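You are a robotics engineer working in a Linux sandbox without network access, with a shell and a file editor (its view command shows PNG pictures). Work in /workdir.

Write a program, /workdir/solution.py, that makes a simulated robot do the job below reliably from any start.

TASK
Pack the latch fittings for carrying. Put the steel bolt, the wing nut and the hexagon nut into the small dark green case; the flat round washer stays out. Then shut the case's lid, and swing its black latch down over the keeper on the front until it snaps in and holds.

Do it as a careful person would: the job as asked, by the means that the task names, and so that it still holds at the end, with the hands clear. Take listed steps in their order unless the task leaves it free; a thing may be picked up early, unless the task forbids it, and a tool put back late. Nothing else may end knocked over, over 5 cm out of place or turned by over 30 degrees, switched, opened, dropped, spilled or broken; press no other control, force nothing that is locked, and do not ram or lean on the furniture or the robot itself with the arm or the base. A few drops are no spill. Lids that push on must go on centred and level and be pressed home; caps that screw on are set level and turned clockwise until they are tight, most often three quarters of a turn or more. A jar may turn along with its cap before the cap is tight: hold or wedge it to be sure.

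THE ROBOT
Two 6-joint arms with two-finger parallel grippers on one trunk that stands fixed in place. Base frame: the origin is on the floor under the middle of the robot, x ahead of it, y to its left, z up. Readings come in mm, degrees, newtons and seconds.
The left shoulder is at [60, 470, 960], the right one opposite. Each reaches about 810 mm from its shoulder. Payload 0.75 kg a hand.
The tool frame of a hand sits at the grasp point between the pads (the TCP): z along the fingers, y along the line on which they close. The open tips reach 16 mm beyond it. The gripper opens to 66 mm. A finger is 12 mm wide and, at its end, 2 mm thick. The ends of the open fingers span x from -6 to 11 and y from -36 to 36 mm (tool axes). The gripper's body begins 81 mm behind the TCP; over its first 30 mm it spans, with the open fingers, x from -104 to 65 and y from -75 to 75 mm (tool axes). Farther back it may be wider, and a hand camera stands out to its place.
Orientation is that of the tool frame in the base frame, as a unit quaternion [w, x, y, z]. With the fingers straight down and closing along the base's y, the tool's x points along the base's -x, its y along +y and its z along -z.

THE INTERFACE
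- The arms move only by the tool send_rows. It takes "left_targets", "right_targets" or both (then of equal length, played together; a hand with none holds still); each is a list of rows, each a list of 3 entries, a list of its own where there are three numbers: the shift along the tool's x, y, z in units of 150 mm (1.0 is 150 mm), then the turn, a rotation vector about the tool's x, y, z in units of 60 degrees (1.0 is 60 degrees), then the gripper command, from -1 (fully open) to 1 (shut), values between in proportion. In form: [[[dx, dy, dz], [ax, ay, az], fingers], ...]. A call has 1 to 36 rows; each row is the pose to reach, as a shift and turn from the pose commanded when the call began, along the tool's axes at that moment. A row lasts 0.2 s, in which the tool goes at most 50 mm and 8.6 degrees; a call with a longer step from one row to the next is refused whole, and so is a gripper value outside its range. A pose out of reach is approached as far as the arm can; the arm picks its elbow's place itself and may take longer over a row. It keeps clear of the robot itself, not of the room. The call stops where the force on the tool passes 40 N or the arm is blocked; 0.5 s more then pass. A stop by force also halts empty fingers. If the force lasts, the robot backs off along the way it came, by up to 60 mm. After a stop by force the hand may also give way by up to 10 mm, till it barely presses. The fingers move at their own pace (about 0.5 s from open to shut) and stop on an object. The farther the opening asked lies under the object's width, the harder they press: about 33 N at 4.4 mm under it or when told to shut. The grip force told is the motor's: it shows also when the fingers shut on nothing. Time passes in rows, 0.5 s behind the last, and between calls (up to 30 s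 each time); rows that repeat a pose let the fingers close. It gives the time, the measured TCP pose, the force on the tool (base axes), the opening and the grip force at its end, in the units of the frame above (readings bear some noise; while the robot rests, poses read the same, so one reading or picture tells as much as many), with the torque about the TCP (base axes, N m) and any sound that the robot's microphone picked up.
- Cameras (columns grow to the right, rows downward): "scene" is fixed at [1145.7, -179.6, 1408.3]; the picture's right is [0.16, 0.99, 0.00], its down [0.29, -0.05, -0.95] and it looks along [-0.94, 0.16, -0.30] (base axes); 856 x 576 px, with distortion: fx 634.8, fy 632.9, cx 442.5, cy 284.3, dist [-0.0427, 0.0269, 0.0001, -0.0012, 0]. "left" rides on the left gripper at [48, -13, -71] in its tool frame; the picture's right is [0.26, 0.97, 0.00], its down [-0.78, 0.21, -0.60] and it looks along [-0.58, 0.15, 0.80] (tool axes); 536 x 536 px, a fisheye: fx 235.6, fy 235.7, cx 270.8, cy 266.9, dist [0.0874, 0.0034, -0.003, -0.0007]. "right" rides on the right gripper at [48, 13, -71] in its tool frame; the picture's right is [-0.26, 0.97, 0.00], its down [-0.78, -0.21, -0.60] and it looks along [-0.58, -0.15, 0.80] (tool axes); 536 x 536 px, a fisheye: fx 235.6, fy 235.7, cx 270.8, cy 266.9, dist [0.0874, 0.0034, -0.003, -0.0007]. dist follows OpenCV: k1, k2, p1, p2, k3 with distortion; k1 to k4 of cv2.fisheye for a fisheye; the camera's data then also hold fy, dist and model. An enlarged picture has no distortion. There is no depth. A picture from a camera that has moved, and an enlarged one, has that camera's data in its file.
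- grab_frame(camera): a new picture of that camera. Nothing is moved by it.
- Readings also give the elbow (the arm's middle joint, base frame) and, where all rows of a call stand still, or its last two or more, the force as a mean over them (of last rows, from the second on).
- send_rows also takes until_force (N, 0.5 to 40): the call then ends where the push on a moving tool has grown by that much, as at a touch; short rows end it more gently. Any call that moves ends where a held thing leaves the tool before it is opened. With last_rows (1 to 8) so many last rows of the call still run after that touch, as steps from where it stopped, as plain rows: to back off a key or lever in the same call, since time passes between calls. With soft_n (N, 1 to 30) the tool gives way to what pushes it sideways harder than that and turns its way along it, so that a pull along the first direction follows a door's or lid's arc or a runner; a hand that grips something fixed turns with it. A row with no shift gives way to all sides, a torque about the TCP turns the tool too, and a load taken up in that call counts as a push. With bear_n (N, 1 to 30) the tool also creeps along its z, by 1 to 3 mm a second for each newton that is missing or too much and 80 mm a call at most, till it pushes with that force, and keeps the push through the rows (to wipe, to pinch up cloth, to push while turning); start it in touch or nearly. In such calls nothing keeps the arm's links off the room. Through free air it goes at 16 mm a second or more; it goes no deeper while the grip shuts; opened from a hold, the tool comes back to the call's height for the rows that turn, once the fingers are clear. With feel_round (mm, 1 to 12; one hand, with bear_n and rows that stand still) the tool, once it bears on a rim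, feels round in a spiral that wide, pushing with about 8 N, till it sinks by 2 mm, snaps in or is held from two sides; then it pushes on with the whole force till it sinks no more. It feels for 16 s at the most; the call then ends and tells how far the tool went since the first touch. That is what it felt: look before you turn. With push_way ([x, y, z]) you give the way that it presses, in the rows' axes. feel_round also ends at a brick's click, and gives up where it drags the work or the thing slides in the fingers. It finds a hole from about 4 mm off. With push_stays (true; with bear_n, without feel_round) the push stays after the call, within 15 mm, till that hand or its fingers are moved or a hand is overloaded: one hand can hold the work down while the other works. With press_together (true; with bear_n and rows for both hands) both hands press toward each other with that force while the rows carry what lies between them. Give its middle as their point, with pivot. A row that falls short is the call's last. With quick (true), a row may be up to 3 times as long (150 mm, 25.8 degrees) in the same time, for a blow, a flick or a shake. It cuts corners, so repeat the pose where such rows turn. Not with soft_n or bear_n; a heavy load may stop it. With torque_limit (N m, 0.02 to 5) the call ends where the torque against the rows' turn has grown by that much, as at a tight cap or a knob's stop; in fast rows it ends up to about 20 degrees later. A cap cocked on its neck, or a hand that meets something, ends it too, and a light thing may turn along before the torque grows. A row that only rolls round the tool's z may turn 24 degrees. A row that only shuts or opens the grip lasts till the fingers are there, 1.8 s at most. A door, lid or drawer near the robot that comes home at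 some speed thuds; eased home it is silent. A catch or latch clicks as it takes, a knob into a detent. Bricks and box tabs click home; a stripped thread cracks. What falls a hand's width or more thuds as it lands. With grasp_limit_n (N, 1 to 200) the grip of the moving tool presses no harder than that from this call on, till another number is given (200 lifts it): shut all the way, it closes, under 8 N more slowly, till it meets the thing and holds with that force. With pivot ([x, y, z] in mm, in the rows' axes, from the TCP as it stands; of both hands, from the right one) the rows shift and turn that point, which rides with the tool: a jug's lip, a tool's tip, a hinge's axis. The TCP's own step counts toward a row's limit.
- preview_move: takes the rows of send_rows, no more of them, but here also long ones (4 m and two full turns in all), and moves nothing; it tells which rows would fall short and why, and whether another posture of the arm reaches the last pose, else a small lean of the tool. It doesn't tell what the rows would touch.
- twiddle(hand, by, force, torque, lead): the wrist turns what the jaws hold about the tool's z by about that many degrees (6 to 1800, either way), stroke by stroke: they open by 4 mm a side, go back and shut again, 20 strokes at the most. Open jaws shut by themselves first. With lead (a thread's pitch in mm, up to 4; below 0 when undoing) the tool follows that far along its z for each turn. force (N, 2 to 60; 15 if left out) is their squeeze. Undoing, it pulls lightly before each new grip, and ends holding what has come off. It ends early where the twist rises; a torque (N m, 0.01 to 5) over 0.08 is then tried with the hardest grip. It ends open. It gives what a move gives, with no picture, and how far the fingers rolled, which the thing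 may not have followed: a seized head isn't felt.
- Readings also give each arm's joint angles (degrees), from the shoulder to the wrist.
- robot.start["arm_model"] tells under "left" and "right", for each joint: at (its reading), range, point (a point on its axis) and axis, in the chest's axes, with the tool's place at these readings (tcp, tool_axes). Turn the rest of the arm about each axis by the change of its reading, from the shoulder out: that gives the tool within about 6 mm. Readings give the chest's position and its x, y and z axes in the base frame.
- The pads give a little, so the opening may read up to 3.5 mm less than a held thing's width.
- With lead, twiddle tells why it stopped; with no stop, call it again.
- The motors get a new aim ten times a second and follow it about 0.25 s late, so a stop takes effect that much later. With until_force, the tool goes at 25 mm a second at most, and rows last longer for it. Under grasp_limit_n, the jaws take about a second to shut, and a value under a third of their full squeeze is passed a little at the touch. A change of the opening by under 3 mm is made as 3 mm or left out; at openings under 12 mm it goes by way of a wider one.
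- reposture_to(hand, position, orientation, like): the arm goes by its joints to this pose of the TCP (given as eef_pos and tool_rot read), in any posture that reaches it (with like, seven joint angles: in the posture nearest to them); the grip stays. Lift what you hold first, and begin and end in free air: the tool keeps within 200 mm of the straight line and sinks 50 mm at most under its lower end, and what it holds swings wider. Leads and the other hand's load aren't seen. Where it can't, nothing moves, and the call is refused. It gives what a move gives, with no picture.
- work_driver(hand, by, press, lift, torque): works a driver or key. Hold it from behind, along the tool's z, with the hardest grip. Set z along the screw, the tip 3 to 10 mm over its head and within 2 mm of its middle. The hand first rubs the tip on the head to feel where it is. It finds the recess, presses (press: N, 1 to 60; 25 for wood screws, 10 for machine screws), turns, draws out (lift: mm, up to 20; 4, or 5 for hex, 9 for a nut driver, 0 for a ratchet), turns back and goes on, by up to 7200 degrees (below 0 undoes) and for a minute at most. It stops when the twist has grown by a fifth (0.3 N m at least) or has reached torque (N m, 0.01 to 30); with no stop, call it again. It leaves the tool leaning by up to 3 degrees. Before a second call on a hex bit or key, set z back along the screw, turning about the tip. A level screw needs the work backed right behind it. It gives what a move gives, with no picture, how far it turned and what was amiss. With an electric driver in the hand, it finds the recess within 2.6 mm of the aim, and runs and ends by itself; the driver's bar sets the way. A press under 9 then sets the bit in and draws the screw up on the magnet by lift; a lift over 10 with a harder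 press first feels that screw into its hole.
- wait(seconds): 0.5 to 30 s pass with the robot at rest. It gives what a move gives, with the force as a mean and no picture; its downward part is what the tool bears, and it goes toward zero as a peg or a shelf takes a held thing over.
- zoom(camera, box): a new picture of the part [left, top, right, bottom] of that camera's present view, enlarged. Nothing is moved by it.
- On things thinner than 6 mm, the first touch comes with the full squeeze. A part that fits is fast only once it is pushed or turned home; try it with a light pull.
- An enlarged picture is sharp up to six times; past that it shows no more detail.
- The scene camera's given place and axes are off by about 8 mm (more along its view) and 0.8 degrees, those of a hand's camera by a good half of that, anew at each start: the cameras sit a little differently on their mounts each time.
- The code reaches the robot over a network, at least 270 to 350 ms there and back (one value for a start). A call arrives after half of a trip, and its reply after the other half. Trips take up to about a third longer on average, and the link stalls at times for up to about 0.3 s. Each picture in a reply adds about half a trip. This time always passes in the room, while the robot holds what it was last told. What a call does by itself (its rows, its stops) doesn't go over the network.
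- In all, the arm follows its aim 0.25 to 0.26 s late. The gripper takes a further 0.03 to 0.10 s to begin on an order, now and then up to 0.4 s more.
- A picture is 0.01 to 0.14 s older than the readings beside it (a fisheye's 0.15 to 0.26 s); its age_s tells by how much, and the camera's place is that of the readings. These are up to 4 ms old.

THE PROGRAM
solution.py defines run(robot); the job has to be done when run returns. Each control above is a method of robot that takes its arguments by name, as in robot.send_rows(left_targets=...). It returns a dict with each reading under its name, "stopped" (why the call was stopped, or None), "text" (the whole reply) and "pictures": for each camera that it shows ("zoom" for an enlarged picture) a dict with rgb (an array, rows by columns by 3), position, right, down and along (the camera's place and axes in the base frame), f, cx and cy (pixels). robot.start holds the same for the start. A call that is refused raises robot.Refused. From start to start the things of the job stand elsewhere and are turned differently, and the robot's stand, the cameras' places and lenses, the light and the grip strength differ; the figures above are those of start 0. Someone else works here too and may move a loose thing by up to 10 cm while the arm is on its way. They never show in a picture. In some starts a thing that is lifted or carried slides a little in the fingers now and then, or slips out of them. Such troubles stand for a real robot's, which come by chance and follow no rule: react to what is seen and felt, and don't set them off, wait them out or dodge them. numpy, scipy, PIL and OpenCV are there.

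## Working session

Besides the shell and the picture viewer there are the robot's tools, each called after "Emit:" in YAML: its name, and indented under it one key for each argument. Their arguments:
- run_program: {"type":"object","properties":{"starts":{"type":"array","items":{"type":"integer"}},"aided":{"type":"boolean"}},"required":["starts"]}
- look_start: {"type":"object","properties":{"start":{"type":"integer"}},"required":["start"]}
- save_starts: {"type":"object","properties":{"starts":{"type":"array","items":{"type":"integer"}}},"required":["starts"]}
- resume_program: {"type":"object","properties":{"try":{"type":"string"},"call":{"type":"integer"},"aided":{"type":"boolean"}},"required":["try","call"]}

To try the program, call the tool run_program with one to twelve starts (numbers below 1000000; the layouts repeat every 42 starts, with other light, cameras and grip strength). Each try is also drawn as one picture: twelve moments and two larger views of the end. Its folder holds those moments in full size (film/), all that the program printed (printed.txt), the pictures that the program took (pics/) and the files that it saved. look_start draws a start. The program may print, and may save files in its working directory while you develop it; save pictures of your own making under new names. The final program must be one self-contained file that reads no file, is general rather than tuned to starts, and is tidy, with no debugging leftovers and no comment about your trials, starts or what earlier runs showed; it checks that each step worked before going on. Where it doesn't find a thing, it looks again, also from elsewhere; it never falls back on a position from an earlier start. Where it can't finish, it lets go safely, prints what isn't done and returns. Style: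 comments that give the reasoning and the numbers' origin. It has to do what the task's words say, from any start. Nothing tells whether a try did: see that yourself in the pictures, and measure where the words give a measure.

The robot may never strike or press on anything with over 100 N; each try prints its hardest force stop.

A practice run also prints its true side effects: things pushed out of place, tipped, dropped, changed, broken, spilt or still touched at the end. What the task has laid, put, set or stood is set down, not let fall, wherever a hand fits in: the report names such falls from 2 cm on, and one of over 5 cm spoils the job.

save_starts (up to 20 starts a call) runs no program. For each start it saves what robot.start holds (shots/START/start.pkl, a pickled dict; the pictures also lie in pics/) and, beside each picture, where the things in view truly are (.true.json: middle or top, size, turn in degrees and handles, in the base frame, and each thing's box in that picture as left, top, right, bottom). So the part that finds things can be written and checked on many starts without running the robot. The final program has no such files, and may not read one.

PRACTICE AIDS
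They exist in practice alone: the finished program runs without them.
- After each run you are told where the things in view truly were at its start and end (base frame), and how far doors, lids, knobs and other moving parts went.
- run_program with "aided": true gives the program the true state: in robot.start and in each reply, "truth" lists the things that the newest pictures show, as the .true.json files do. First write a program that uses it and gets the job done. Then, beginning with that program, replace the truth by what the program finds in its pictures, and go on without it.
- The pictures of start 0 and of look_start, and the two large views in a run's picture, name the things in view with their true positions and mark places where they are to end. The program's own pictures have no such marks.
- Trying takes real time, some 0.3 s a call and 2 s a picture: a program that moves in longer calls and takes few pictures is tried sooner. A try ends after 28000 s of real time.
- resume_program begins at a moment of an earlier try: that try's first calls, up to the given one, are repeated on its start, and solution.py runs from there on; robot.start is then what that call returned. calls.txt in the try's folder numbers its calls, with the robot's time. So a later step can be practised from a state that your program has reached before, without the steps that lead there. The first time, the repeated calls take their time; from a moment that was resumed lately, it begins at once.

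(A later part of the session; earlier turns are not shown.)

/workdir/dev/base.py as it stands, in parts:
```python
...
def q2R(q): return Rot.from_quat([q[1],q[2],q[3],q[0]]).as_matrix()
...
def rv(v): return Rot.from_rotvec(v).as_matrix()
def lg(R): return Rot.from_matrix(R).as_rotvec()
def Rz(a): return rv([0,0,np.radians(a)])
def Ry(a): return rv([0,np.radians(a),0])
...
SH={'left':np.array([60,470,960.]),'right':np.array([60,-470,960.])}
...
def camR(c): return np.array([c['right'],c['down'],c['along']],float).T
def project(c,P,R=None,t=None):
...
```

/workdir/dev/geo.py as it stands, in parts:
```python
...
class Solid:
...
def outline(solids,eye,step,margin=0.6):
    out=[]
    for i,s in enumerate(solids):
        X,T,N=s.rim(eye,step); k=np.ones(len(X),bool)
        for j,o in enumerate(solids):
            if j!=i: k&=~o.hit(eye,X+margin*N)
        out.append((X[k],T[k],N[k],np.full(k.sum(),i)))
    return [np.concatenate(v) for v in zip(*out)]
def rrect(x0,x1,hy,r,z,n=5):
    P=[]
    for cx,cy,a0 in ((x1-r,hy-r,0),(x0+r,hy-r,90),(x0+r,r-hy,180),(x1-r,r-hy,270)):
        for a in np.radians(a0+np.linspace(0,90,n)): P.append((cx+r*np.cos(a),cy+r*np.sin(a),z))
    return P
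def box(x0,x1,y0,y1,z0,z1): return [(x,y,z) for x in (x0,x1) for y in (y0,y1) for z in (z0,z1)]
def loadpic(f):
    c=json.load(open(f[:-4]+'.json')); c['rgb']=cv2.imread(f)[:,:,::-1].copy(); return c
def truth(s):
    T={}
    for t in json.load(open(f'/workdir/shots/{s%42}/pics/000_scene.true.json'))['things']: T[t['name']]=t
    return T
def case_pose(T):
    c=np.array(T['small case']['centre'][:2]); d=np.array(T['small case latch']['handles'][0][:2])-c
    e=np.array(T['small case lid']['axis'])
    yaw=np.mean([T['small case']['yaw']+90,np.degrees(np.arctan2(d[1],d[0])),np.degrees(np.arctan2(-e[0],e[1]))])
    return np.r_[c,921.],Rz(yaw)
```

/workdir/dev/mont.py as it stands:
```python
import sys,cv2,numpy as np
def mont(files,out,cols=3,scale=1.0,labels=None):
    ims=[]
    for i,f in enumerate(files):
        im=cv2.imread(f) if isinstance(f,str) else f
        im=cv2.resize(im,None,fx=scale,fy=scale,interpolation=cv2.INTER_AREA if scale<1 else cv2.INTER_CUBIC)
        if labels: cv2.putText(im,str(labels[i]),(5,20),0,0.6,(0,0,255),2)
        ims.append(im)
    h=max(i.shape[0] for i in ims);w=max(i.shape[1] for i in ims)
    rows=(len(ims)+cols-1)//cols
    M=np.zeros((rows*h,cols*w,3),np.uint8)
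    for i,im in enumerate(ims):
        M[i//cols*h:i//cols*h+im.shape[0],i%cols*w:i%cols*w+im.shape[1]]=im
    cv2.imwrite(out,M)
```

View /workdir/dev/m0.png

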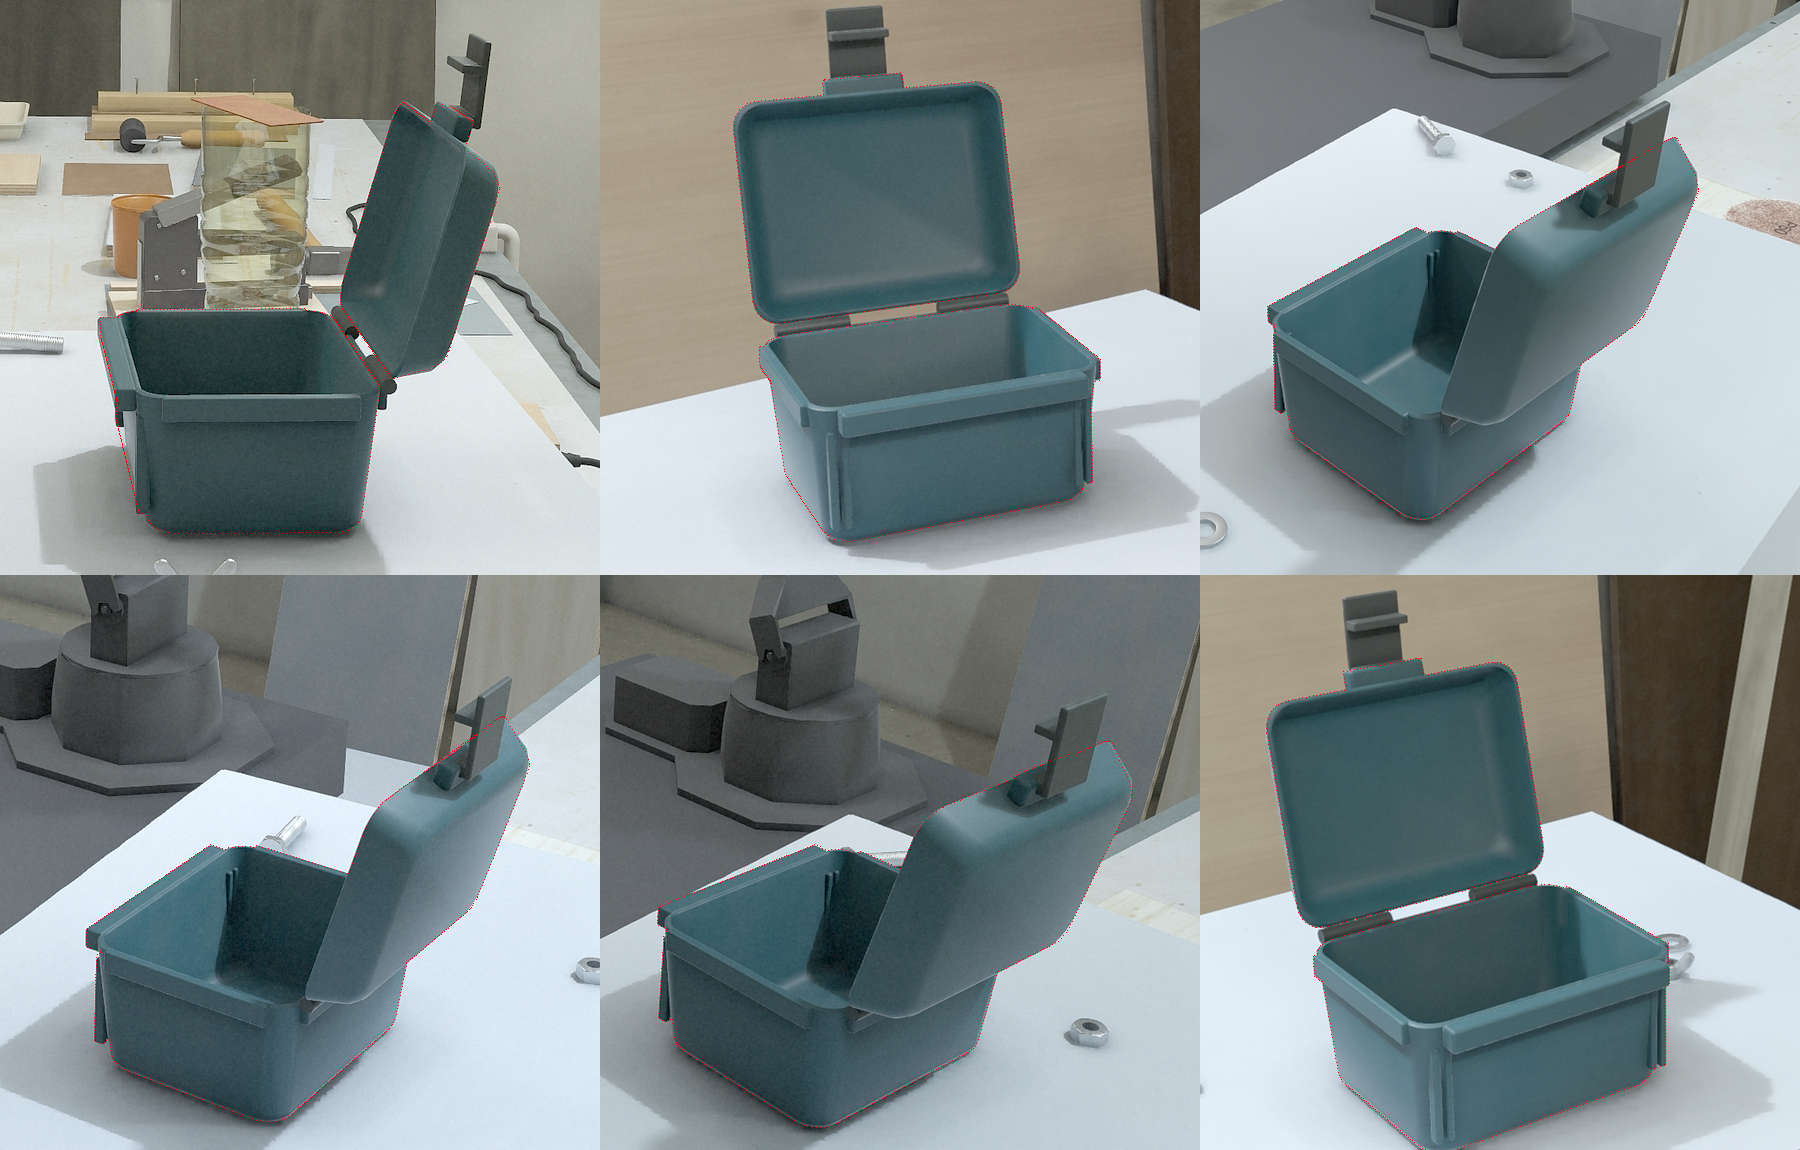

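```bash
cd /workdir/dev; cat >> geo.py <<'E'
def tub(x0,x1,hy,z_rim,z_end,inset,fillet,r=15):
    P=rrect(x0,x1,hy,r,z_rim); sg=np.sign(z_rim-z_end)
    for a in np.radians([0,30,60,90]):
        i=inset+fillet*(1-np.cos(a)); P+=rrect(x0+i,x1-i,hy-i,max(r-(i-inset),1),z_end+sg*fillet*(1-np.sin(a)))
    return P
HINGE=np.array([69,0,76.])
def case_model(lid=105):
    op=lambda X:(np.array(X)-HINGE)@Ry(lid).T+HINGE
    return [Solid(tub(-55.6,65,75,75,0,5.3,7.4)),Solid(op(tub(-55.6,64.8,75.3,75.8,101,6.6,12,14))),Solid(box(-65,-50,-63,63,64,75)),Solid(box(-43,53,-77.6,77.6,63.5,75)),
      Solid(box(-56,-50,63,67.5,12,62)),Solid(box(-56,-50,-67.5,-63,12,62)),Solid(op(box(-64.6,-50,-21.5,21.5,81,90)))]
def samp(I,U): return cv2.remap(I,U[...,0].astype(np.float32),U[...,1].astype(np.float32),cv2.INTER_LINEAR,borderMode=cv2.BORDER_REPLICATE)
def unproject(c,U,R=None):
    R=camR(c) if R is None else R; U=np.atleast_2d(U)
    x=(U[:,0]-c['cx'])/c['f']; y=(U[:,1]-c['cy'])/c.get('fy',c['f'])
    if c.get('model')=='fisheye':
        td=np.hypot(x,y); k=c['dist']; th=td.copy()
        for _ in range(20): th=td/(1+k[0]*th**2+k[1]*th**4+k[2]*th**6+k[3]*th**8)
        s=np.sin(th)/np.maximum(td,1e-9); return np.c_[x*s,y*s,np.cos(th)]@R.T
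    return np.c_[x,y,np.ones(len(x))]@R.T
E
cat > latchm.py <<'E'
from geo import *
p,D=pickle.load(open('casefit.pkl','rb'))
for s,i,k,pts,plane in [(26,0,'002',[(1022,116),(1037,118),(999,305),(1013,307),(972,170),(972,182),(1015,172),(1013,185),(985,100),(940,150)],('v',-16)),(38,1,'002',[(942,521+0),(1080,519),(948,585),(1094,577)],('u',120))]:
    c=loadpic(f'../runs/006_start{s}/pics/{k}_zoom.png'); o,R=case_pose(truth(s)); Rc=R.T@camR(c); t=R.T@(np.array(c['position'])-o); Q=rv(D[i,3:]/300); Rc,t=Q@Rc,Q@t+D[i,:3]
    U=(np.array(pts,float)-[642,431*(s==38)])/.75; d=unproject(c,U,Rc); a=1 if plane[0]=='v' else 0
    X=t+d*((plane[1]-t[a])/d[:,a])[:,None]
    Xs=(X-HINGE)@Ry(105)+HINGE; piv=np.array([-61,0,86.]); Xl=(Xs-piv)@Ry(80)+piv
    for a,b,e in zip(X,Xs,Xl): print(a.round(1),b.round(1),e.round(1))
E
python3 latchm.py
cat > armerr.py <<'E'
from geo import *
from mont import *
import sys
CM=case_model()
def teal(rgb):
    I=cv2.GaussianBlur(rgb.astype(np.float32),(0,0),0.8); g=I.sum(2); w=I[g>np.percentile(g,80)]; w=np.median(w,0); I=I/w*w.mean()+4
    return np.clip((np.minimum(I[...,1],I[...,2]*1.15)/I[...,0]-1.15)/0.25,0,1)
def fit(c,o,Rc,board):
    M=teal(c['rgb']); G=np.sqrt(c['rgb'].astype(np.float32)); R,t=camR(c),np.array(c['position'])
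    valid=cv2.erode((cv2.GaussianBlur(c['rgb'].max(2),(0,0),3)>6).astype(np.uint8),np.ones((9,9))).astype(np.float32)
    def cont(t):
        X,T,N,_=outline(CM,Rc.T@(t-o),4); return X@Rc.T+o,T@Rc.T,N@Rc.T
    X,T,N=cont(t); Mb=cv2.GaussianBlur(M,(0,0),2); best=(-1e9,)
    for rz in (-4,0,4):
        Rr=R@Rz(rz); a=project(c,X-4*N,Rr,t); b=project(c,X+4*N,Rr,t)
        g=np.array([(dx,dy) for dx in range(-36,37,3) for dy in range(-36,37,3)])
        sc=(samp(Mb,a[None]+g[:,None])-samp(Mb,b[None]+g[:,None])).sum(1); i=sc.argmax()
        if sc[i]>best[0]:
            m=a.mean(0); d0,d1=unproject(c,[m,m+g[i]],Rr); best=(sc[i],rv(np.cross(d1,d0))@Rr)
    R=best[1]; R0,t0=camR(c),t.copy()
    for it,Lp in enumerate([8,6,5,5,4,3,3,2,2]):
        X,T,N=cont(t); nc=len(X)
        if it>2: X,T,N=[np.r_[a,b] for a,b in zip((X,T,N),board)]
        u=project(c,X,R,t); tt=project(c,X+T,R,t)-u; tt/=np.linalg.norm(tt,axis=1)[:,None]; n=np.c_[tt[:,1],-tt[:,0]]
        n*=np.sign(np.sum((project(c,X+N,R,t)-u)*n,1))[:,None]
        k=np.arange(-Lp-2,Lp+2.1,.25); U=u[:,None]+k[None,:,None]*n[:,None]
        m=samp(M,U); I=samp(G,U); gm=m[:,:-16]-m[:,16:]; gi=np.linalg.norm(I[:,5:-11]-I[:,11:-5],axis=2)
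        w=np.clip(gm,0,1)*gi; w[nc:]=((I[:,5:-11]-I[:,11:-5]).mean(2)*(I[:,:-16].mean(2)>10))[nc:]*.5
        off=k[8:-8][w.argmax(1)]; ok=(w.max(1)>.3)&(samp(valid,u[None])[0]>.9)&(u>3).all(1)&(u<532).all(1)&((X-t)@R[:,2]>0)
        J=np.zeros((len(X),6))
        for a in range(6):
            d=np.zeros(6); d[a]=.01; J[:,a]=np.sum((project(c,X,rv(np.radians(d[3:]))@R,t+d[:3])-u)*n,1)/.01
        W=np.array([.15,.15,.15,.3,.3,.3]); x=np.r_[t-t0,np.degrees(lg(R@R0.T))]; dx=np.zeros(6)
        for _ in range(4):
            wt=ok/(1+((off-J@dx)/(Lp/4))**2)
            A=np.vstack([J*wt[:,None],np.diag(W)]); dx=np.linalg.lstsq(A,np.r_[off*wt,-W*x],rcond=None)[0]
        t=t+dx[:3]; R=rv(np.radians(dx[3:]))@R
    good=ok&(abs(off)<1)
    return R,t,good[:nc].sum(),good[nc:].sum(),u,good,np.sqrt(np.diag(np.linalg.inv(A.T@A)))
def board_pts(b):
    R=Rz(b['yaw']); hx,hy=b['size'][0]/2,b['size'][1]/2; X=[];T=[];N=[]
    for sg in (1,-1):
        for x in np.arange(-hx+5,hx,8): X.append((x,sg*hy,0));T.append((1,0,0));N.append((0,sg,0))
        for y in np.arange(-hy+5,hy,8): X.append((sg*hx,y,0));T.append((0,1,0));N.append((sg,0,0))
    return np.array(X)@R.T+[*b['centre'][:2],921],np.array(T)@R.T,np.array(N)@R.T
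if __name__=='__main__':
  res={}
  for s in (4,23,17):
    L=pickle.load(open(f'../runs/008_start{s}/log.pkl','rb')); o,Rc=case_pose(truth(s)); ims=[]
    b=[t for l in L for t in l[2].get('truth',[]) if t['name']=='laminated sleeve'][0]; print(b)
    for i,(tag,h,r) in enumerate(L):
        if tag!='grab': continue
        c=r['pictures'][h]; rd=L[i-1][2]; R,t,n1,n2,u,good,sd=fit(c,o,Rc,board_pts(b))
        Q=R@camR(c).T; p=np.array(rd[h+'_eef_pos']); Rt=q2R(rd[h+'_tool_rot']); pe=t+Q@(p-c['position'])-p
        res.setdefault((s,h),[]).append((rd[h+'_joint angles'],p,Rt,pe,lg(Q),sd,L[i-1][1][1],rd[h+'_ft_force']))
        print(s,h[0],np.round(rd[h+'_joint angles']).astype(int)[[0,1,3,4,5,6]],'tcp err',pe.round(1),'rot(tool)',(Rt.T@np.degrees(lg(Q))).round(1),n1,n2,sd[:3].max().round(1))
        im=c['rgb'][:,:,::-1].copy()
        for a,g in zip(u,good): cv2.circle(im,(int(round(a[0])),int(round(a[1]))),1,(0,255,0) if g else (0,0,255),-1)
        ims.append(im)
    if s==4: mont(ims[:10],'m0.png',5,.66)
  pickle.dump(res,open('armerr.pkl','wb'))
E
python3 armerr.py
```

```text
[122.3 -16.  241.3] [-104.5  -16.    84.7] [-67.2 -16.   42.9]
[125.8 -16.  240.9] [-104.9  -16.    88.1] [-70.7 -16.   43.1]
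[118.8 -16.  197.2] [-61.  -16.   92.8] [-67.7 -16.   87.2]
[122.1 -16.  196.7] [-61.3 -16.   96.1] [-71.  -16.   87.4]
[111.3 -16.  228.8] [-89.6 -16.   77.3] [-57.4 -16.   56.4]
[111.4 -16.  226. ] [-86.9 -16.   78.1] [-57.7 -16.   59.1]
[121.2 -16.  228.3] [-91.7 -16.   87. ] [-67.3 -16.   56. ]
[120.9 -16.  225.3] [-88.6 -16.   87.5] [-67.3 -16.   59. ]
[113.6 -16.  245.1] [-105.9  -16.    75.3] [-58.3 -16.   40. ]
[103.7 -16.  233.5] [-92.1 -16.   68.7] [-49.4 -16.   52.4]
[120.   16.7 242.3] [-104.8   16.7   82.2] [-64.9  16.7  42.2]
[120.  -15.7 240.5] [-103.1  -15.7   82.7] [-65.  -15.7  44. ]
[120.   16.  227.3] [-90.3  16.   86.1] [-66.2  16.   57.1]
[120.  -18.5 226.6] [-89.6 -18.5  86.3] [-66.3 -18.5  57.9]
{'name': 'laminated sleeve', 'centre': [483.0, 27.0, 835.0], 'size': [568.0, 447.0, 171.0], 'yaw': -86.0, 'tilt': 0, 'foot_top_z': [750.0, 921.0]}
4 l [ 38 -20  91   0  75   0] tcp err [-1.5  4.9 -1.6] rot(tool) [ 1.9 -0.3 -1.4] 175 66 1.5
4 l [ 44 -16  96  -1  45   0] tcp err [-3.2  4.  -0.1] rot(tool) [ 1.2 -0.2 -2.2] 205 53 1.0
4 l [ 47 -21 113  -1  49   0] tcp err [-3.1  1.  -1.9] rot(tool) [ 0.9 -0.1 -1.9] 181 94 1.0
4 l [ 52  -8 108  -1  61   1] tcp err [-4.9  2.  -1. ] rot(tool) [ 1.3 -0.3 -1.7] 249 51 0.9
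4 l [43  3 98  0 79 30] tcp err [9.9 9.2 8.2] rot(tool) [-0.  -5.1 -6.8] 5 0 6.5
4 l [ 42   4  98   0  79 -30] tcp err [-4.6  2.1  0.6] rot(tool) [ 1.2 -0.6 -1.1] 205 62 0.6
4 l [ 30  10  87   0  64 -50] tcp err [-3.5  2.1 -1.7] rot(tool) [ 0.9 -1.1 -1.6] 197 76 0.5
4 l [ 36   1 105   0  41 -20] tcp err [-4.3  0.7 -1.2] rot(tool) [ 0.9 -0.4 -1.9] 136 77 0.5
4 l [66  1 95 -1 60 30] tcp err [-7.1  0.1  6.5] rot(tool) [ 0.6  1.3 -2.1] 248 45 1.3
4 l [55 12 75 -1 60  1] tcp err [-6.  -0.9  2.6] rot(tool) [ 0.5  0.6 -2.3] 174 72 0.8
4 l [ 40 -19  90  -1  74   1] tcp err [-3.  -1.4 -2.3] rot(tool) [ 0.9 -0.  -1.6] 125 110 1.2
4 r [ 39 -20  90  -1  75   0] tcp err [ 7.9 -8.1  2.2] rot(tool) [-0.   1.1 -5.4] 157 57 1.7
4 r [ 44 -16  96  -1  45   1] tcp err [ 2.6 -5.3  3.7] rot(tool) [-0.5  1.1 -5.5] 194 47 1.1
4 r [ 47 -21 113  -1  49   0] tcp err [ 3.4 -5.4  2.8] rot(tool) [-0.2  1.  -6. ] 186 47 1.4
4 r [ 52  -8 108  -1  61   1] tcp err [ 3.7 -4.1  1.6] rot(tool) [ 0.3  0.8 -6. ] 241 31 0.9
4 r [43  3 98  0 80 30] tcp err [-10.5  -0.8  -2.5] rot(tool) [ 2.4 -0.4 -2.1] 24 18 2.8
4 r [ 42   3  98   0  79 -29] tcp err [ 5.6 -1.2  0.8] rot(tool) [ 0.3  1.6 -5.9] 189 50 0.7
4 r [ 30  10  87  -1  63 -50] tcp err [-0.8  0.1  3.1] rot(tool) [-0.6  1.9 -5.5] 218 56 0.9
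4 r [ 36   2 105  -1  41 -20] tcp err [3.2 3.2 0.9] rot(tool) [-0.3  1.3 -6.3] 171 65 0.5
4 r [66  1 94 -1 60 30] tcp err [1.7 0.2 3.8] rot(tool) [ 1.5  0.4 -5.3] 168 29 1.9
4 r [54 12 74 -1 60  0] tcp err [0.3 0.2 8.4] rot(tool) [-0.2  2.4 -4.9] 202 17 0.9
4 r [ 40 -18  90  -1  74   0] tcp err [ 7.5 -7.6  1.7] rot(tool) [-0.   1.  -5.4] 157 59 1.8
{'name': 'laminated sleeve', 'centre': [483.0, 27.0, 835.0], 'size': [568.0, 447.0, 171.0], 'yaw': -86.0, 'tilt': 0, 'foot_top_z': [750.0, 921.0]}
23 l [ 36 -28  96  -1  77   1] tcp err [-6.   3.   9.1] rot(tool) [ 2.1 -4.4  2. ] 193 61 1.5
23 l [ 42 -26 104  -2  47   1] tcp err [-13.3  -0.3  17.7] rot(tool) [ 0.5 -3.6  1.1] 210 88 1.5
23 l [ 44 -32 121  -1  51   1] tcp err [-12.6  -3.2  13.5] rot(tool) [ 0.9 -3.9  1.2] 221 78 1.2
23 l [ 50 -19 118  -1  61   1] tcp err [-8.5 -3.1  8.9] rot(tool) [ 1.8 -4.4  2.1] 258 40 1.1
23 l [ 40  -6 109  -1  78  30] tcp err [  7.  -10.    8.7] rot(tool) [ 3.9 -5.8  2.3] 19 35 4.1
23 l [ 39  -6 109   0  78 -30] tcp err [-3.9 -4.   4.2] rot(tool) [-0.7 -4.4  2.6] 231 56 0.7
23 l [ 26   2  98  -1  61 -50] tcp err [-2.9 -1.6  6.6] rot(tool) [-2.1 -3.9  2.1] 193 75 0.6
23 l [ 32  -8 115  -1  39 -20] tcp err [-5.8 -1.4  9.9] rot(tool) [-0.2 -4.4  1.7] 140 76 0.6
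23 l [ 66  -9 107  -1  58  30] tcp err [-14.2 -10.9  13.7] rot(tool) [ 2.7 -3.   1. ] 162 63 1.6
23 l [53  1 89 -1 56  0] tcp err [-11.1  -5.9  13.9] rot(tool) [ 0.6 -3.8  1. ] 191 80 0.6
23 l [ 35 -28  97  -1  77   0] tcp err [-4.8  2.7  7.7] rot(tool) [ 2.1 -4.6  2.1] 193 75 1.5
23 r [ 48 -17  88  -1  75   1] tcp err [ 9.6 -9.2  6.2] rot(tool) [-1.4 -0.8 -3.3] 228 62 1.6
23 r [ 51 -12  92  -1  45   1] tcp err [ 5.5 -9.4  8.1] rot(tool) [-1.4 -0.7 -3. ] 197 56 1.0
23 r [ 54 -16 110  -1  48   0] tcp err [ 4.1 -7.1  2.4] rot(tool) [-1.  -1.6 -3.1] 211 56 0.8
23 r [ 59  -3 103  -1  61   0] tcp err [ 5.2 -4.   3.6] rot(tool) [-0.8 -1.2 -3.3] 244 43 0.7
23 r [50  7 93 -1 80 30] tcp err [ 2.3 -2.4  4.9] rot(tool) [ 0.1 -0.2 -1.7] 82 50 1.8
23 r [ 50   7  93  -1  80 -30] tcp err [8.2 1.5 0.1] rot(tool) [-0.2 -1.1 -3.6] 196 46 0.6
23 r [ 37  12  85  -1  64 -50] tcp err [5.4 3.5 2.8] rot(tool) [ 0.1 -1.2 -3.1] 235 60 0.6
23 r [ 42   3 102   0  41 -21] tcp err [ 6.5 -1.6  6.5] rot(tool) [-0.9 -0.6 -3.5] 207 80 0.5
23 r [71  8 85 -1 62 30] tcp err [3.5 0.5 7.3] rot(tool) [-0.1 -0.2 -2.4] 157 54 1.9
23 r [60 18 66 -1 62  0] tcp err [ 5.2 -2.  12.8] rot(tool) [-1.6  0.4 -2.4] 202 17 0.6
23 r [ 48 -16  88  -1  75   0] tcp err [ 3.4 -6.3 11.8] rot(tool) [-0.5 -0.  -2.9] 229 62 1.8
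{'name': 'laminated sleeve', 'centre': [483.0, 77.0, 835.0], 'size': [568.0, 447.0, 171.0], 'yaw': -86.0, 'tilt': 0, 'foot_top_z': [750.0, 921.0]}
17 l [ 33 -29  97  -1  78   0] tcp err [-1.8 14.2  5.7] rot(tool) [ 3.4 -1.6 -1.9] 162 59 1.5
17 l [ 40 -27 105   0  47   0] tcp err [-7.2 15.2  9.9] rot(tool) [ 1.6 -1.4 -3.7] 202 47 1.6
17 l [ 43 -33 122  -1  52   1] tcp err [-9.6  7.1 10. ] rot(tool) [ 0.9 -0.9 -3.7] 176 69 1.4
17 l [ 50 -21 120  -1  61   1] tcp err [-4.9 11.1  6.8] rot(tool) [ 2.8 -1.7 -2.2] 233 40 1.0
17 l [ 38  -8 111  -1  77  30] tcp err [5.  5.2 0.9] rot(tool) [  5.3  -0.1 -10.2] 7 12 4.8
17 l [ 38  -8 111  -1  78 -29] tcp err [-0.3  5.1  4.1] rot(tool) [ 1.6 -3.  -1.5] 195 50 0.8
17 l [ 25   0 100   0  60 -50] tcp err [2.4 6.5 5.5] rot(tool) [ 0.3 -3.2 -2.6] 173 65 0.6
17 l [ 31 -10 116   0  40 -20] tcp err [-2.3  8.   5.6] rot(tool) [ 0.7 -2.1 -3.5] 116 74 0.5
17 l [ 66 -11 108  -1  58  30] tcp err [-9.3 11.6  9.6] rot(tool) [ 3.   0.1 -2.3] 165 30 1.3
17 l [53 -1 91 -1 56  1] tcp err [-6.6  4.   9.8] rot(tool) [ 0.7 -0.8 -4.1] 145 67 0.8
17 l [ 34 -29  98  -1  77   1] tcp err [-1.8 13.9  5.8] rot(tool) [ 3.4 -1.5 -1.9] 155 63 1.4
17 r [ 49 -16  87  -1  75   0] tcp err [16.6 -8.8 -8.4] rot(tool) [ 0.9  2.  -0.3] 202 73 1.4
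17 r [ 52 -12  92  -1  45   0] tcp err [11.9 -4.5 -8.5] rot(tool) [ 0.   1.8 -0.7] 233 53 1.0
17 r [ 56 -15 109  -1  48   0] tcp err [10.9 -5.5 -8.6] rot(tool) [ 0.5  2.1 -1.1] 195 48 1.1
17 r [ 60  -2 101   0  62   0] tcp err [10.2 -8.5 -8.5] rot(tool) [ 1.4  2.1 -1.1] 248 40 0.9
17 r [52  8 92  0 81 30] tcp err [10.4 -4.2 -7.6] rot(tool) [3.8 0.8 1. ] 22 61 1.2
17 r [ 52   8  92   0  81 -29] tcp err [10.4 -9.  -8.3] rot(tool) [ 0.7  2.8 -0.4] 200 50 0.6
17 r [ 38  12  84   0  64 -50] tcp err [  7.8  -0.4 -13.7] rot(tool) [-0.1  1.9 -0.2] 225 50 0.8
17 r [ 44   4 101   0  41 -20] tcp err [  9.4  -0.5 -11.2] rot(tool) [-0.   2.3 -1.5] 157 70 0.6
17 r [72 10 84 -1 62 30] tcp err [ 8.1 -4.1 -7.2] rot(tool) [ 2.4  1.1 -0.4] 160 39 1.9
17 r [60 19 64 -1 63  0] tcp err [ 6.3 -0.3 -0.6] rot(tool) [0.4 4.4 0.6] 183 7 0.9
17 r [ 50 -15  86  -1  74   1] tcp err [15.7 -8.8 -8.7] rot(tool) [ 0.9  2.  -0.3] 192 71 1.3
```

View /workdir/dev/m0.png

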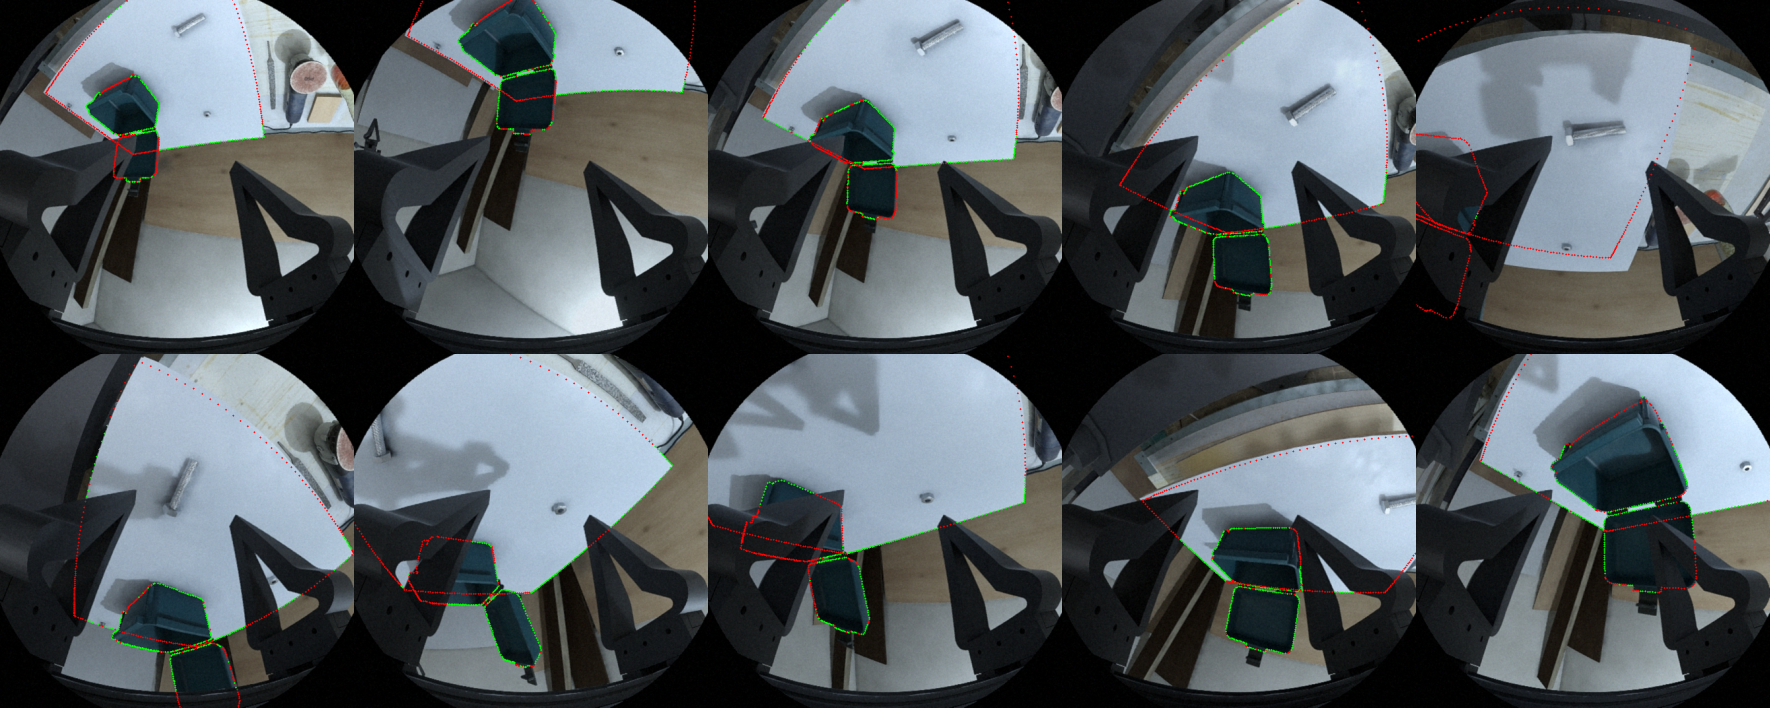

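```bash
cd /workdir/dev; cat >> geo.py <<'E'
# nominal arm
def fk(h,q6):
    sg=1 if h=='right' else -1
    q=np.radians(q6); R=rv([0,0,sg*q[0]]); p=SH[h].copy(); ax=[np.array([0,0,sg*1.])]; pt=[p.copy()]
    ax.append(R[:,1].copy()); pt.append(p.copy()); R=R@rv([0,q[1],0]); p=p+R@[60,0,300]
    ax.append(R[:,1].copy()); pt.append(p.copy()); R=R@rv([0,q[2]-np.pi/2,0]); p=p+R@[300,0,0]
    ax.append(sg*R[:,0]); pt.append(p.copy()); R=R@rv([sg*q[3],0,0])
    ax.append(R[:,1].copy()); pt.append(p.copy()); R=R@rv([0,q[4],0]); 
    ax.append(sg*R[:,0]); pt.append(p.copy()); R=R@rv([sg*q[5],0,0]); w=p.copy(); p=p+R@[200,0,0]
    return p,R@np.array([[0,0,1],[0,1,0],[-1,0,0.]]),np.array(ax),np.array(pt)
E
cat > armfit.py <<'E'
from geo import *
res=pickle.load(open('armerr.pkl','rb'))
for (s,h),V in res.items():
    E=[]
    for q,p,Rt,pe,w,sd,cmd,F in V:
        pf,Rf,ax,pt=fk(h,np.array(q)[[0,1,3,4,5,6]]); E.append(np.r_[pf-p,np.degrees(lg(Rf@Rt.T))])
    print('fk',np.abs(E).max(0).round(2))
for mode in ('mount','off','off+flex'):
  print(mode)
  for (s,h),V in res.items():
    A=[];b=[]
    for i,(q,p,Rt,pe,w,sd,cmd,F) in enumerate(V):
        if i==4: continue
        pf,Rf,ax,pt=fk(h,np.array(q)[[0,1,3,4,5,6]])
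        J=np.r_[np.cross(ax,pf-pt).T*np.pi/180,ax.T]
        M=np.zeros((6,6)); M[:3,:3]=Rt; M[3:,3:]=Rt
        ms=[(0.8,(pt[1]+pt[2])/2,2),(0.6,(pt[2]+pt[3])/2,3),(0.9,pt[4]+Rf[:,2]*80,6)]
        tau=np.array([sum(m*ax[j]@np.cross(c-pt[j],[0,0,-9.81])/1000 for m,c,n in ms if j<n) for j in range(6)])
        A.append(np.c_[J*(mode!='mount'),M,(J*tau)[:,[1,2,4]]*(mode=='off+flex')]); b.append(np.r_[pe,np.degrees(w)])
    wt=np.tile([1/1.5]*3+[1/.3]*3,len(A)); A=np.vstack(A); b=np.concatenate(b)
    W=np.r_[[1/2.]*6,[1/4.]*3,[1/.4 if mode!='mount' else .1]*3,[1/.4,1/.5,1/1.]]
    x=np.linalg.lstsq(np.vstack([A*wt[:,None],np.diag(W)]),np.r_[b*wt,0*W],rcond=None)[0]
    r=(b-A@x).reshape(-1,6); print(s,h[0],r.std(0).round(1),x.round(1))
E
python3 armfit.py
```

```text
fk [0.65 0.77 0.74 0.14 0.12 0.18]
fk [0.65 0.65 0.5  0.13 0.13 0.08]
fk [0.74 0.86 0.76 0.18 0.16 0.12]
fk [0.74 0.77 0.63 0.17 0.12 0.18]
fk [0.7  0.73 0.88 0.17 0.09 0.14]
fk [0.68 0.73 0.86 0.16 0.11 0.18]
mount
4 l [1.6 2.1 2.4 0.6 0.3 0.4] [ 0.   0.   0.   0.   0.   0.   3.1 -2.4 -1.7  1.  -0.1 -1.8  0.   0.
  0. ]
4 r [2.9 3.1 2.2 0.4 0.6 0.5] [ 0.   0.   0.   0.   0.   0.  -1.9 -4.6 -2.2  0.   1.3 -5.6  0.   0.
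  0. ]
23 l [4.4 4.3 4.2 0.6 1.2 0.7] [  0.    0.    0.    0.    0.    0.   -2.5  -7.  -10.7   0.8  -4.    1.7
   0.    0.    0. ]
23 r [2.  2.8 3.9 0.5 0.6 0.4] [ 0.   0.   0.   0.   0.   0.  -3.6 -7.1 -5.  -0.8 -0.7 -3.1  0.   0.
  0. ]
17 l [3.7 3.6 4.  0.6 1.  1.2] [  0.    0.    0.    0.    0.    0.    4.4   4.1 -10.6   1.8  -1.6  -2.7
   0.    0.    0. ]
17 r [3.6 2.9 4.  0.5 0.9 0.6] [  0.    0.    0.    0.    0.    0.    2.7 -10.8   8.6   0.7   2.2  -0.5
   0.    0.    0. ]
off
4 l [1.8 2.2 2.4 0.4 0.2 0.3] [-0.2 -0.5  0.2  1.4  0.3  0.9  1.8  0.1  1.   0.  -0.  -0.   0.   0.
  0. ]
4 r [2.5 2.6 2.1 0.3 0.4 0.4] [ 0.8 -0.3 -0.3 -1.6  1.5 -4.  -4.3 -5.8  1.4 -0.7  0.3 -0.2  0.   0.
  0. ]
23 l [2.9 3.7 3.5 0.4 0.1 0.6] [ 0.2 -1.8  0.3  1.3 -2.4 -2.   6.2 -3.1 -0.5  0.1 -0.3  0.1  0.   0.
  0. ]
23 r [2.  2.7 3.6 0.5 0.5 0.5] [ 0.1 -0.9  0.5  0.4 -0.3 -3.  -3.6 -9.  -0.4 -0.5  0.  -0.1  0.   0.
  0. ]
17 l [3.9 3.9 4.  0.5 0.2 0.8] [-0.5 -1.6  0.8  3.  -0.9  0.8  5.   9.5 -4.2 -0.1  0.2 -0.   0.   0.
  0. ]
17 r [2.5 2.5 3.8 0.6 0.7 0.4] [  0.6  -0.1   0.2  -1.9   1.6   0.8  -3.5 -10.5   8.4  -0.3   0.5   0.
   0.    0.    0. ]
off+flex
4 l [1.8 2.2 2.4 0.4 0.2 0.3] [-0.2 -0.4  0.8  1.4  0.3  0.9  2.   0.3  0.5  0.  -0.1 -0.  -0.  -0.1
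 -0.2]
4 r [2.6 2.5 2.  0.3 0.4 0.4] [ 0.8 -0.3  0.3 -1.7  1.4 -4.  -4.2 -5.7  1.5 -0.8  0.3 -0.2 -0.  -0.2
  0.5]
23 l [3.3 3.4 2.4 0.4 0.2 0.6] [ 0.2 -2.6  3.   1.4 -2.8 -2.1  6.1 -2.8 -0.1 -0.  -0.2  0.1  0.2 -0.7
  1.1]
23 r [2.2 2.5 3.6 0.5 0.5 0.5] [ 0.1 -1.6  1.3  0.4 -0.5 -3.  -3.9 -8.8  1.  -0.5  0.  -0.1  0.1 -0.2
  1. ]
17 l [4.3 3.6 2.9 0.5 0.3 0.8] [-0.5 -2.3  3.5  3.2 -1.2  0.8  5.  10.  -4.3 -0.3  0.2 -0.   0.2 -0.7
  0.6]
17 r [2.6 2.5 3.8 0.6 0.7 0.4] [  0.6  -0.1   0.5  -1.9   1.5   0.8  -3.5 -10.4   8.5  -0.4   0.5   0.
  -0.   -0.1   0.3]
```

```bash
cd /workdir/dev; cat > fitfinger.py <<'E'
from geo import *
from mont import *
P0=dict(a0=-5,a1=6,t0=2,b0=-18,b1=19,e=0,t1=15,g=0,c1=19,c0=-18)
def model(p,gap):
    g=type('o',(),p); S=[]
    for sg in (1,-1):
        y=gap/2+g.g
        S.append(Solid([(x,sg*yy,16) for x in (g.a0,g.a1) for yy in (y,y+g.t0)]+[(x,sg*(y+g.e),-24) for x in (g.b0,g.b1)]+[(x,sg*(y+g.t1),-24) for x in (g.c0,g.c1)]))
    return S
V=[]
for s in range(46):
    d=pickle.load(open(f'../shots/{s}/start.pkl','rb'))
    for h in ('left','right'):
        c=d['pictures'][h]; p=np.array(d[h+'_eef_pos']); R=q2R(d[h+'_tool_rot'])
        V.append((c,R.T@camR(c),R.T@(c['position']-p),d[h+'_finger_gap'],h))
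print(np.std([v[2] for v in V[::2]],0),np.mean([v[2] for v in V[::2]],0),np.mean([v[2] for v in V[1::2]],0),np.std([v[0]['f'] for v in V]))
def campose(v,d): return rv(np.radians(d[3:]))@v[1],v[2]+d[:3]
D=np.zeros((len(V),6)); p=dict(P0); keys=list(p)
Gs=[np.log(cv2.GaussianBlur(v[0]['rgb'].astype(np.float32).mean(2),(0,0),.7)+15) for v in V]
def cont(S,t):
    X,T,N,i=outline(S,t,1); k=X[:,2]>-20; return X[k],T[k],N[k],i[k]
g=np.array([(a,b,c) for a in np.arange(-12,12.1,1) for b in np.arange(-12,12.1,1) for c in np.arange(-12,12.1,2)])
for i,v in enumerate(V):
    X,T,N,_=cont(model(p,66),v[2]); X,N=X[::3],N[::3]
    f=lambda Y:samp(Gs[i],project(v[0],(Y[None]-g[:,None]).reshape(-1,3),v[1],v[2]).reshape(len(g),-1,2))
    sc=np.clip(f(X+1.2*N)-f(X-1.2*N),-1,1).sum(1); D[i,:3]=g[sc.argmax()]
for it,Lp in enumerate([6,5,4,3,3,2,2,2,2,2]):
    S=model(p,66); Sd=[model({**p,k:p[k]+.1},66) for k in keys]; H=np.zeros((len(keys),)*2); gr=np.zeros(len(keys)); keep=[]; rms=[]
    for i,v in enumerate(V):
        c=v[0]; R,t=campose(v,D[i]); X,T,N,idx=cont(S,t)
        u=project(c,X,R,t); tt=project(c,X+T*.1,R,t)-u; tt/=np.linalg.norm(tt,axis=1)[:,None]; n=np.c_[tt[:,1],-tt[:,0]]
        sc=np.sum((project(c,X+N*.1,R,t)-u)*n,1)*10; n*=np.sign(sc)[:,None]; sc=abs(sc)
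        k=np.arange(-Lp-1,Lp+1.1,.25); I=samp(np.exp(Gs[i]),u[:,None]+k[None,:,None]*n[:,None]); w=I[:,8:]-I[:,:-8]; off=k[4:-4][w.argmax(1)]; ok=w.max(1)>25
        J=np.zeros((len(X),6)); Jp=np.zeros((len(X),len(keys)))
        for a in range(6):
            d=D[i].copy(); d[a]+=.01; J[:,a]=np.sum((project(c,X,*campose(v,d))-u)*n,1)/.01
        for a,S2 in enumerate(Sd):
            X2,T2,N2,i2=outline(S2,t,1); j=np.linalg.norm(X[:,None]-X2[None],axis=2).argmin(1); Jp[:,a]=np.clip(np.sum((X2[j]-X)*N,1)/.1,-1.5,1.5)*sc
        wt=ok/(1+(off/(Lp/2.5))**2)**.5; W=np.array([1/3]*3+[1/.3]*3)*2
        A=np.vstack([J*wt[:,None],np.diag(W)]); B=np.vstack([Jp*wt[:,None],np.zeros((6,len(keys)))]); b=np.r_[off*wt,-W*D[i]]
        Ai=np.linalg.pinv(A); Bp=B-A@Ai@B; H+=Bp.T@Bp; gr+=Bp.T@b; keep.append((Ai@b,Ai@B)); rms.append(np.sqrt(np.mean(off[ok]**2)))
    dp=np.linalg.solve(H+np.eye(len(keys))*5,gr)
    for k,d in zip(keys,dp): p[k]+=d
    for i,(a,B) in enumerate(keep): D[i]+=a-B@dp
print({k:round(float(v),2) for k,v in p.items()},np.median(rms)); print(D[::2].mean(0).round(2),D[1::2].mean(0).round(2),D.std(0).round(2),abs(D).max(0).round(1))
out=[]
for i in (0,1,2,5,6,9):
    v=V[i]; R,t=campose(v,D[i]); X=cont(model(p,66),t)[0]; im=cv2.resize((255*(v[0]['rgb'][170:350,110:430,::-1]/255.)**.6).astype(np.uint8),None,fx=2.5,fy=2.5,interpolation=cv2.INTER_CUBIC)
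    for u in (project(v[0],X,R,t)-[110,170]+.5)*2.5: cv2.circle(im,(int(u[0]),int(u[1])),1,(0,0,255),-1)
    out.append(im)
mont(out,'m0.png',2,1)
E
time python3 fitfinger.py
```

```text
[0.16154261 0.14398768 0.17156781] [ 47.97067239 -12.3906227  -71.12458399] [ 49.24343831  13.17377651 -71.01143567] 1.1368683772161603e-13
{'a0': -0.14, 'a1': 9.78, 't0': 1.75, 'b0': -13.87, 'b1': 19.0, 'e': 3.62, 't1': 19.16, 'g': 0.21, 'c1': 17.77, 'c0': -18.0} 0.29800646831721894
[ 0.69 -0.64  0.62  0.02  0.02 -0.07] [-0.68 -0.53  0.32 -0.03 -0.01  0.04] [4.02 2.95 3.93 0.15 0.09 0.23] [9.3 7.3 9.8 0.5 0.3 0.8]
real	0m44.413s
user	0m53.772s
sys	0m3.692s
```

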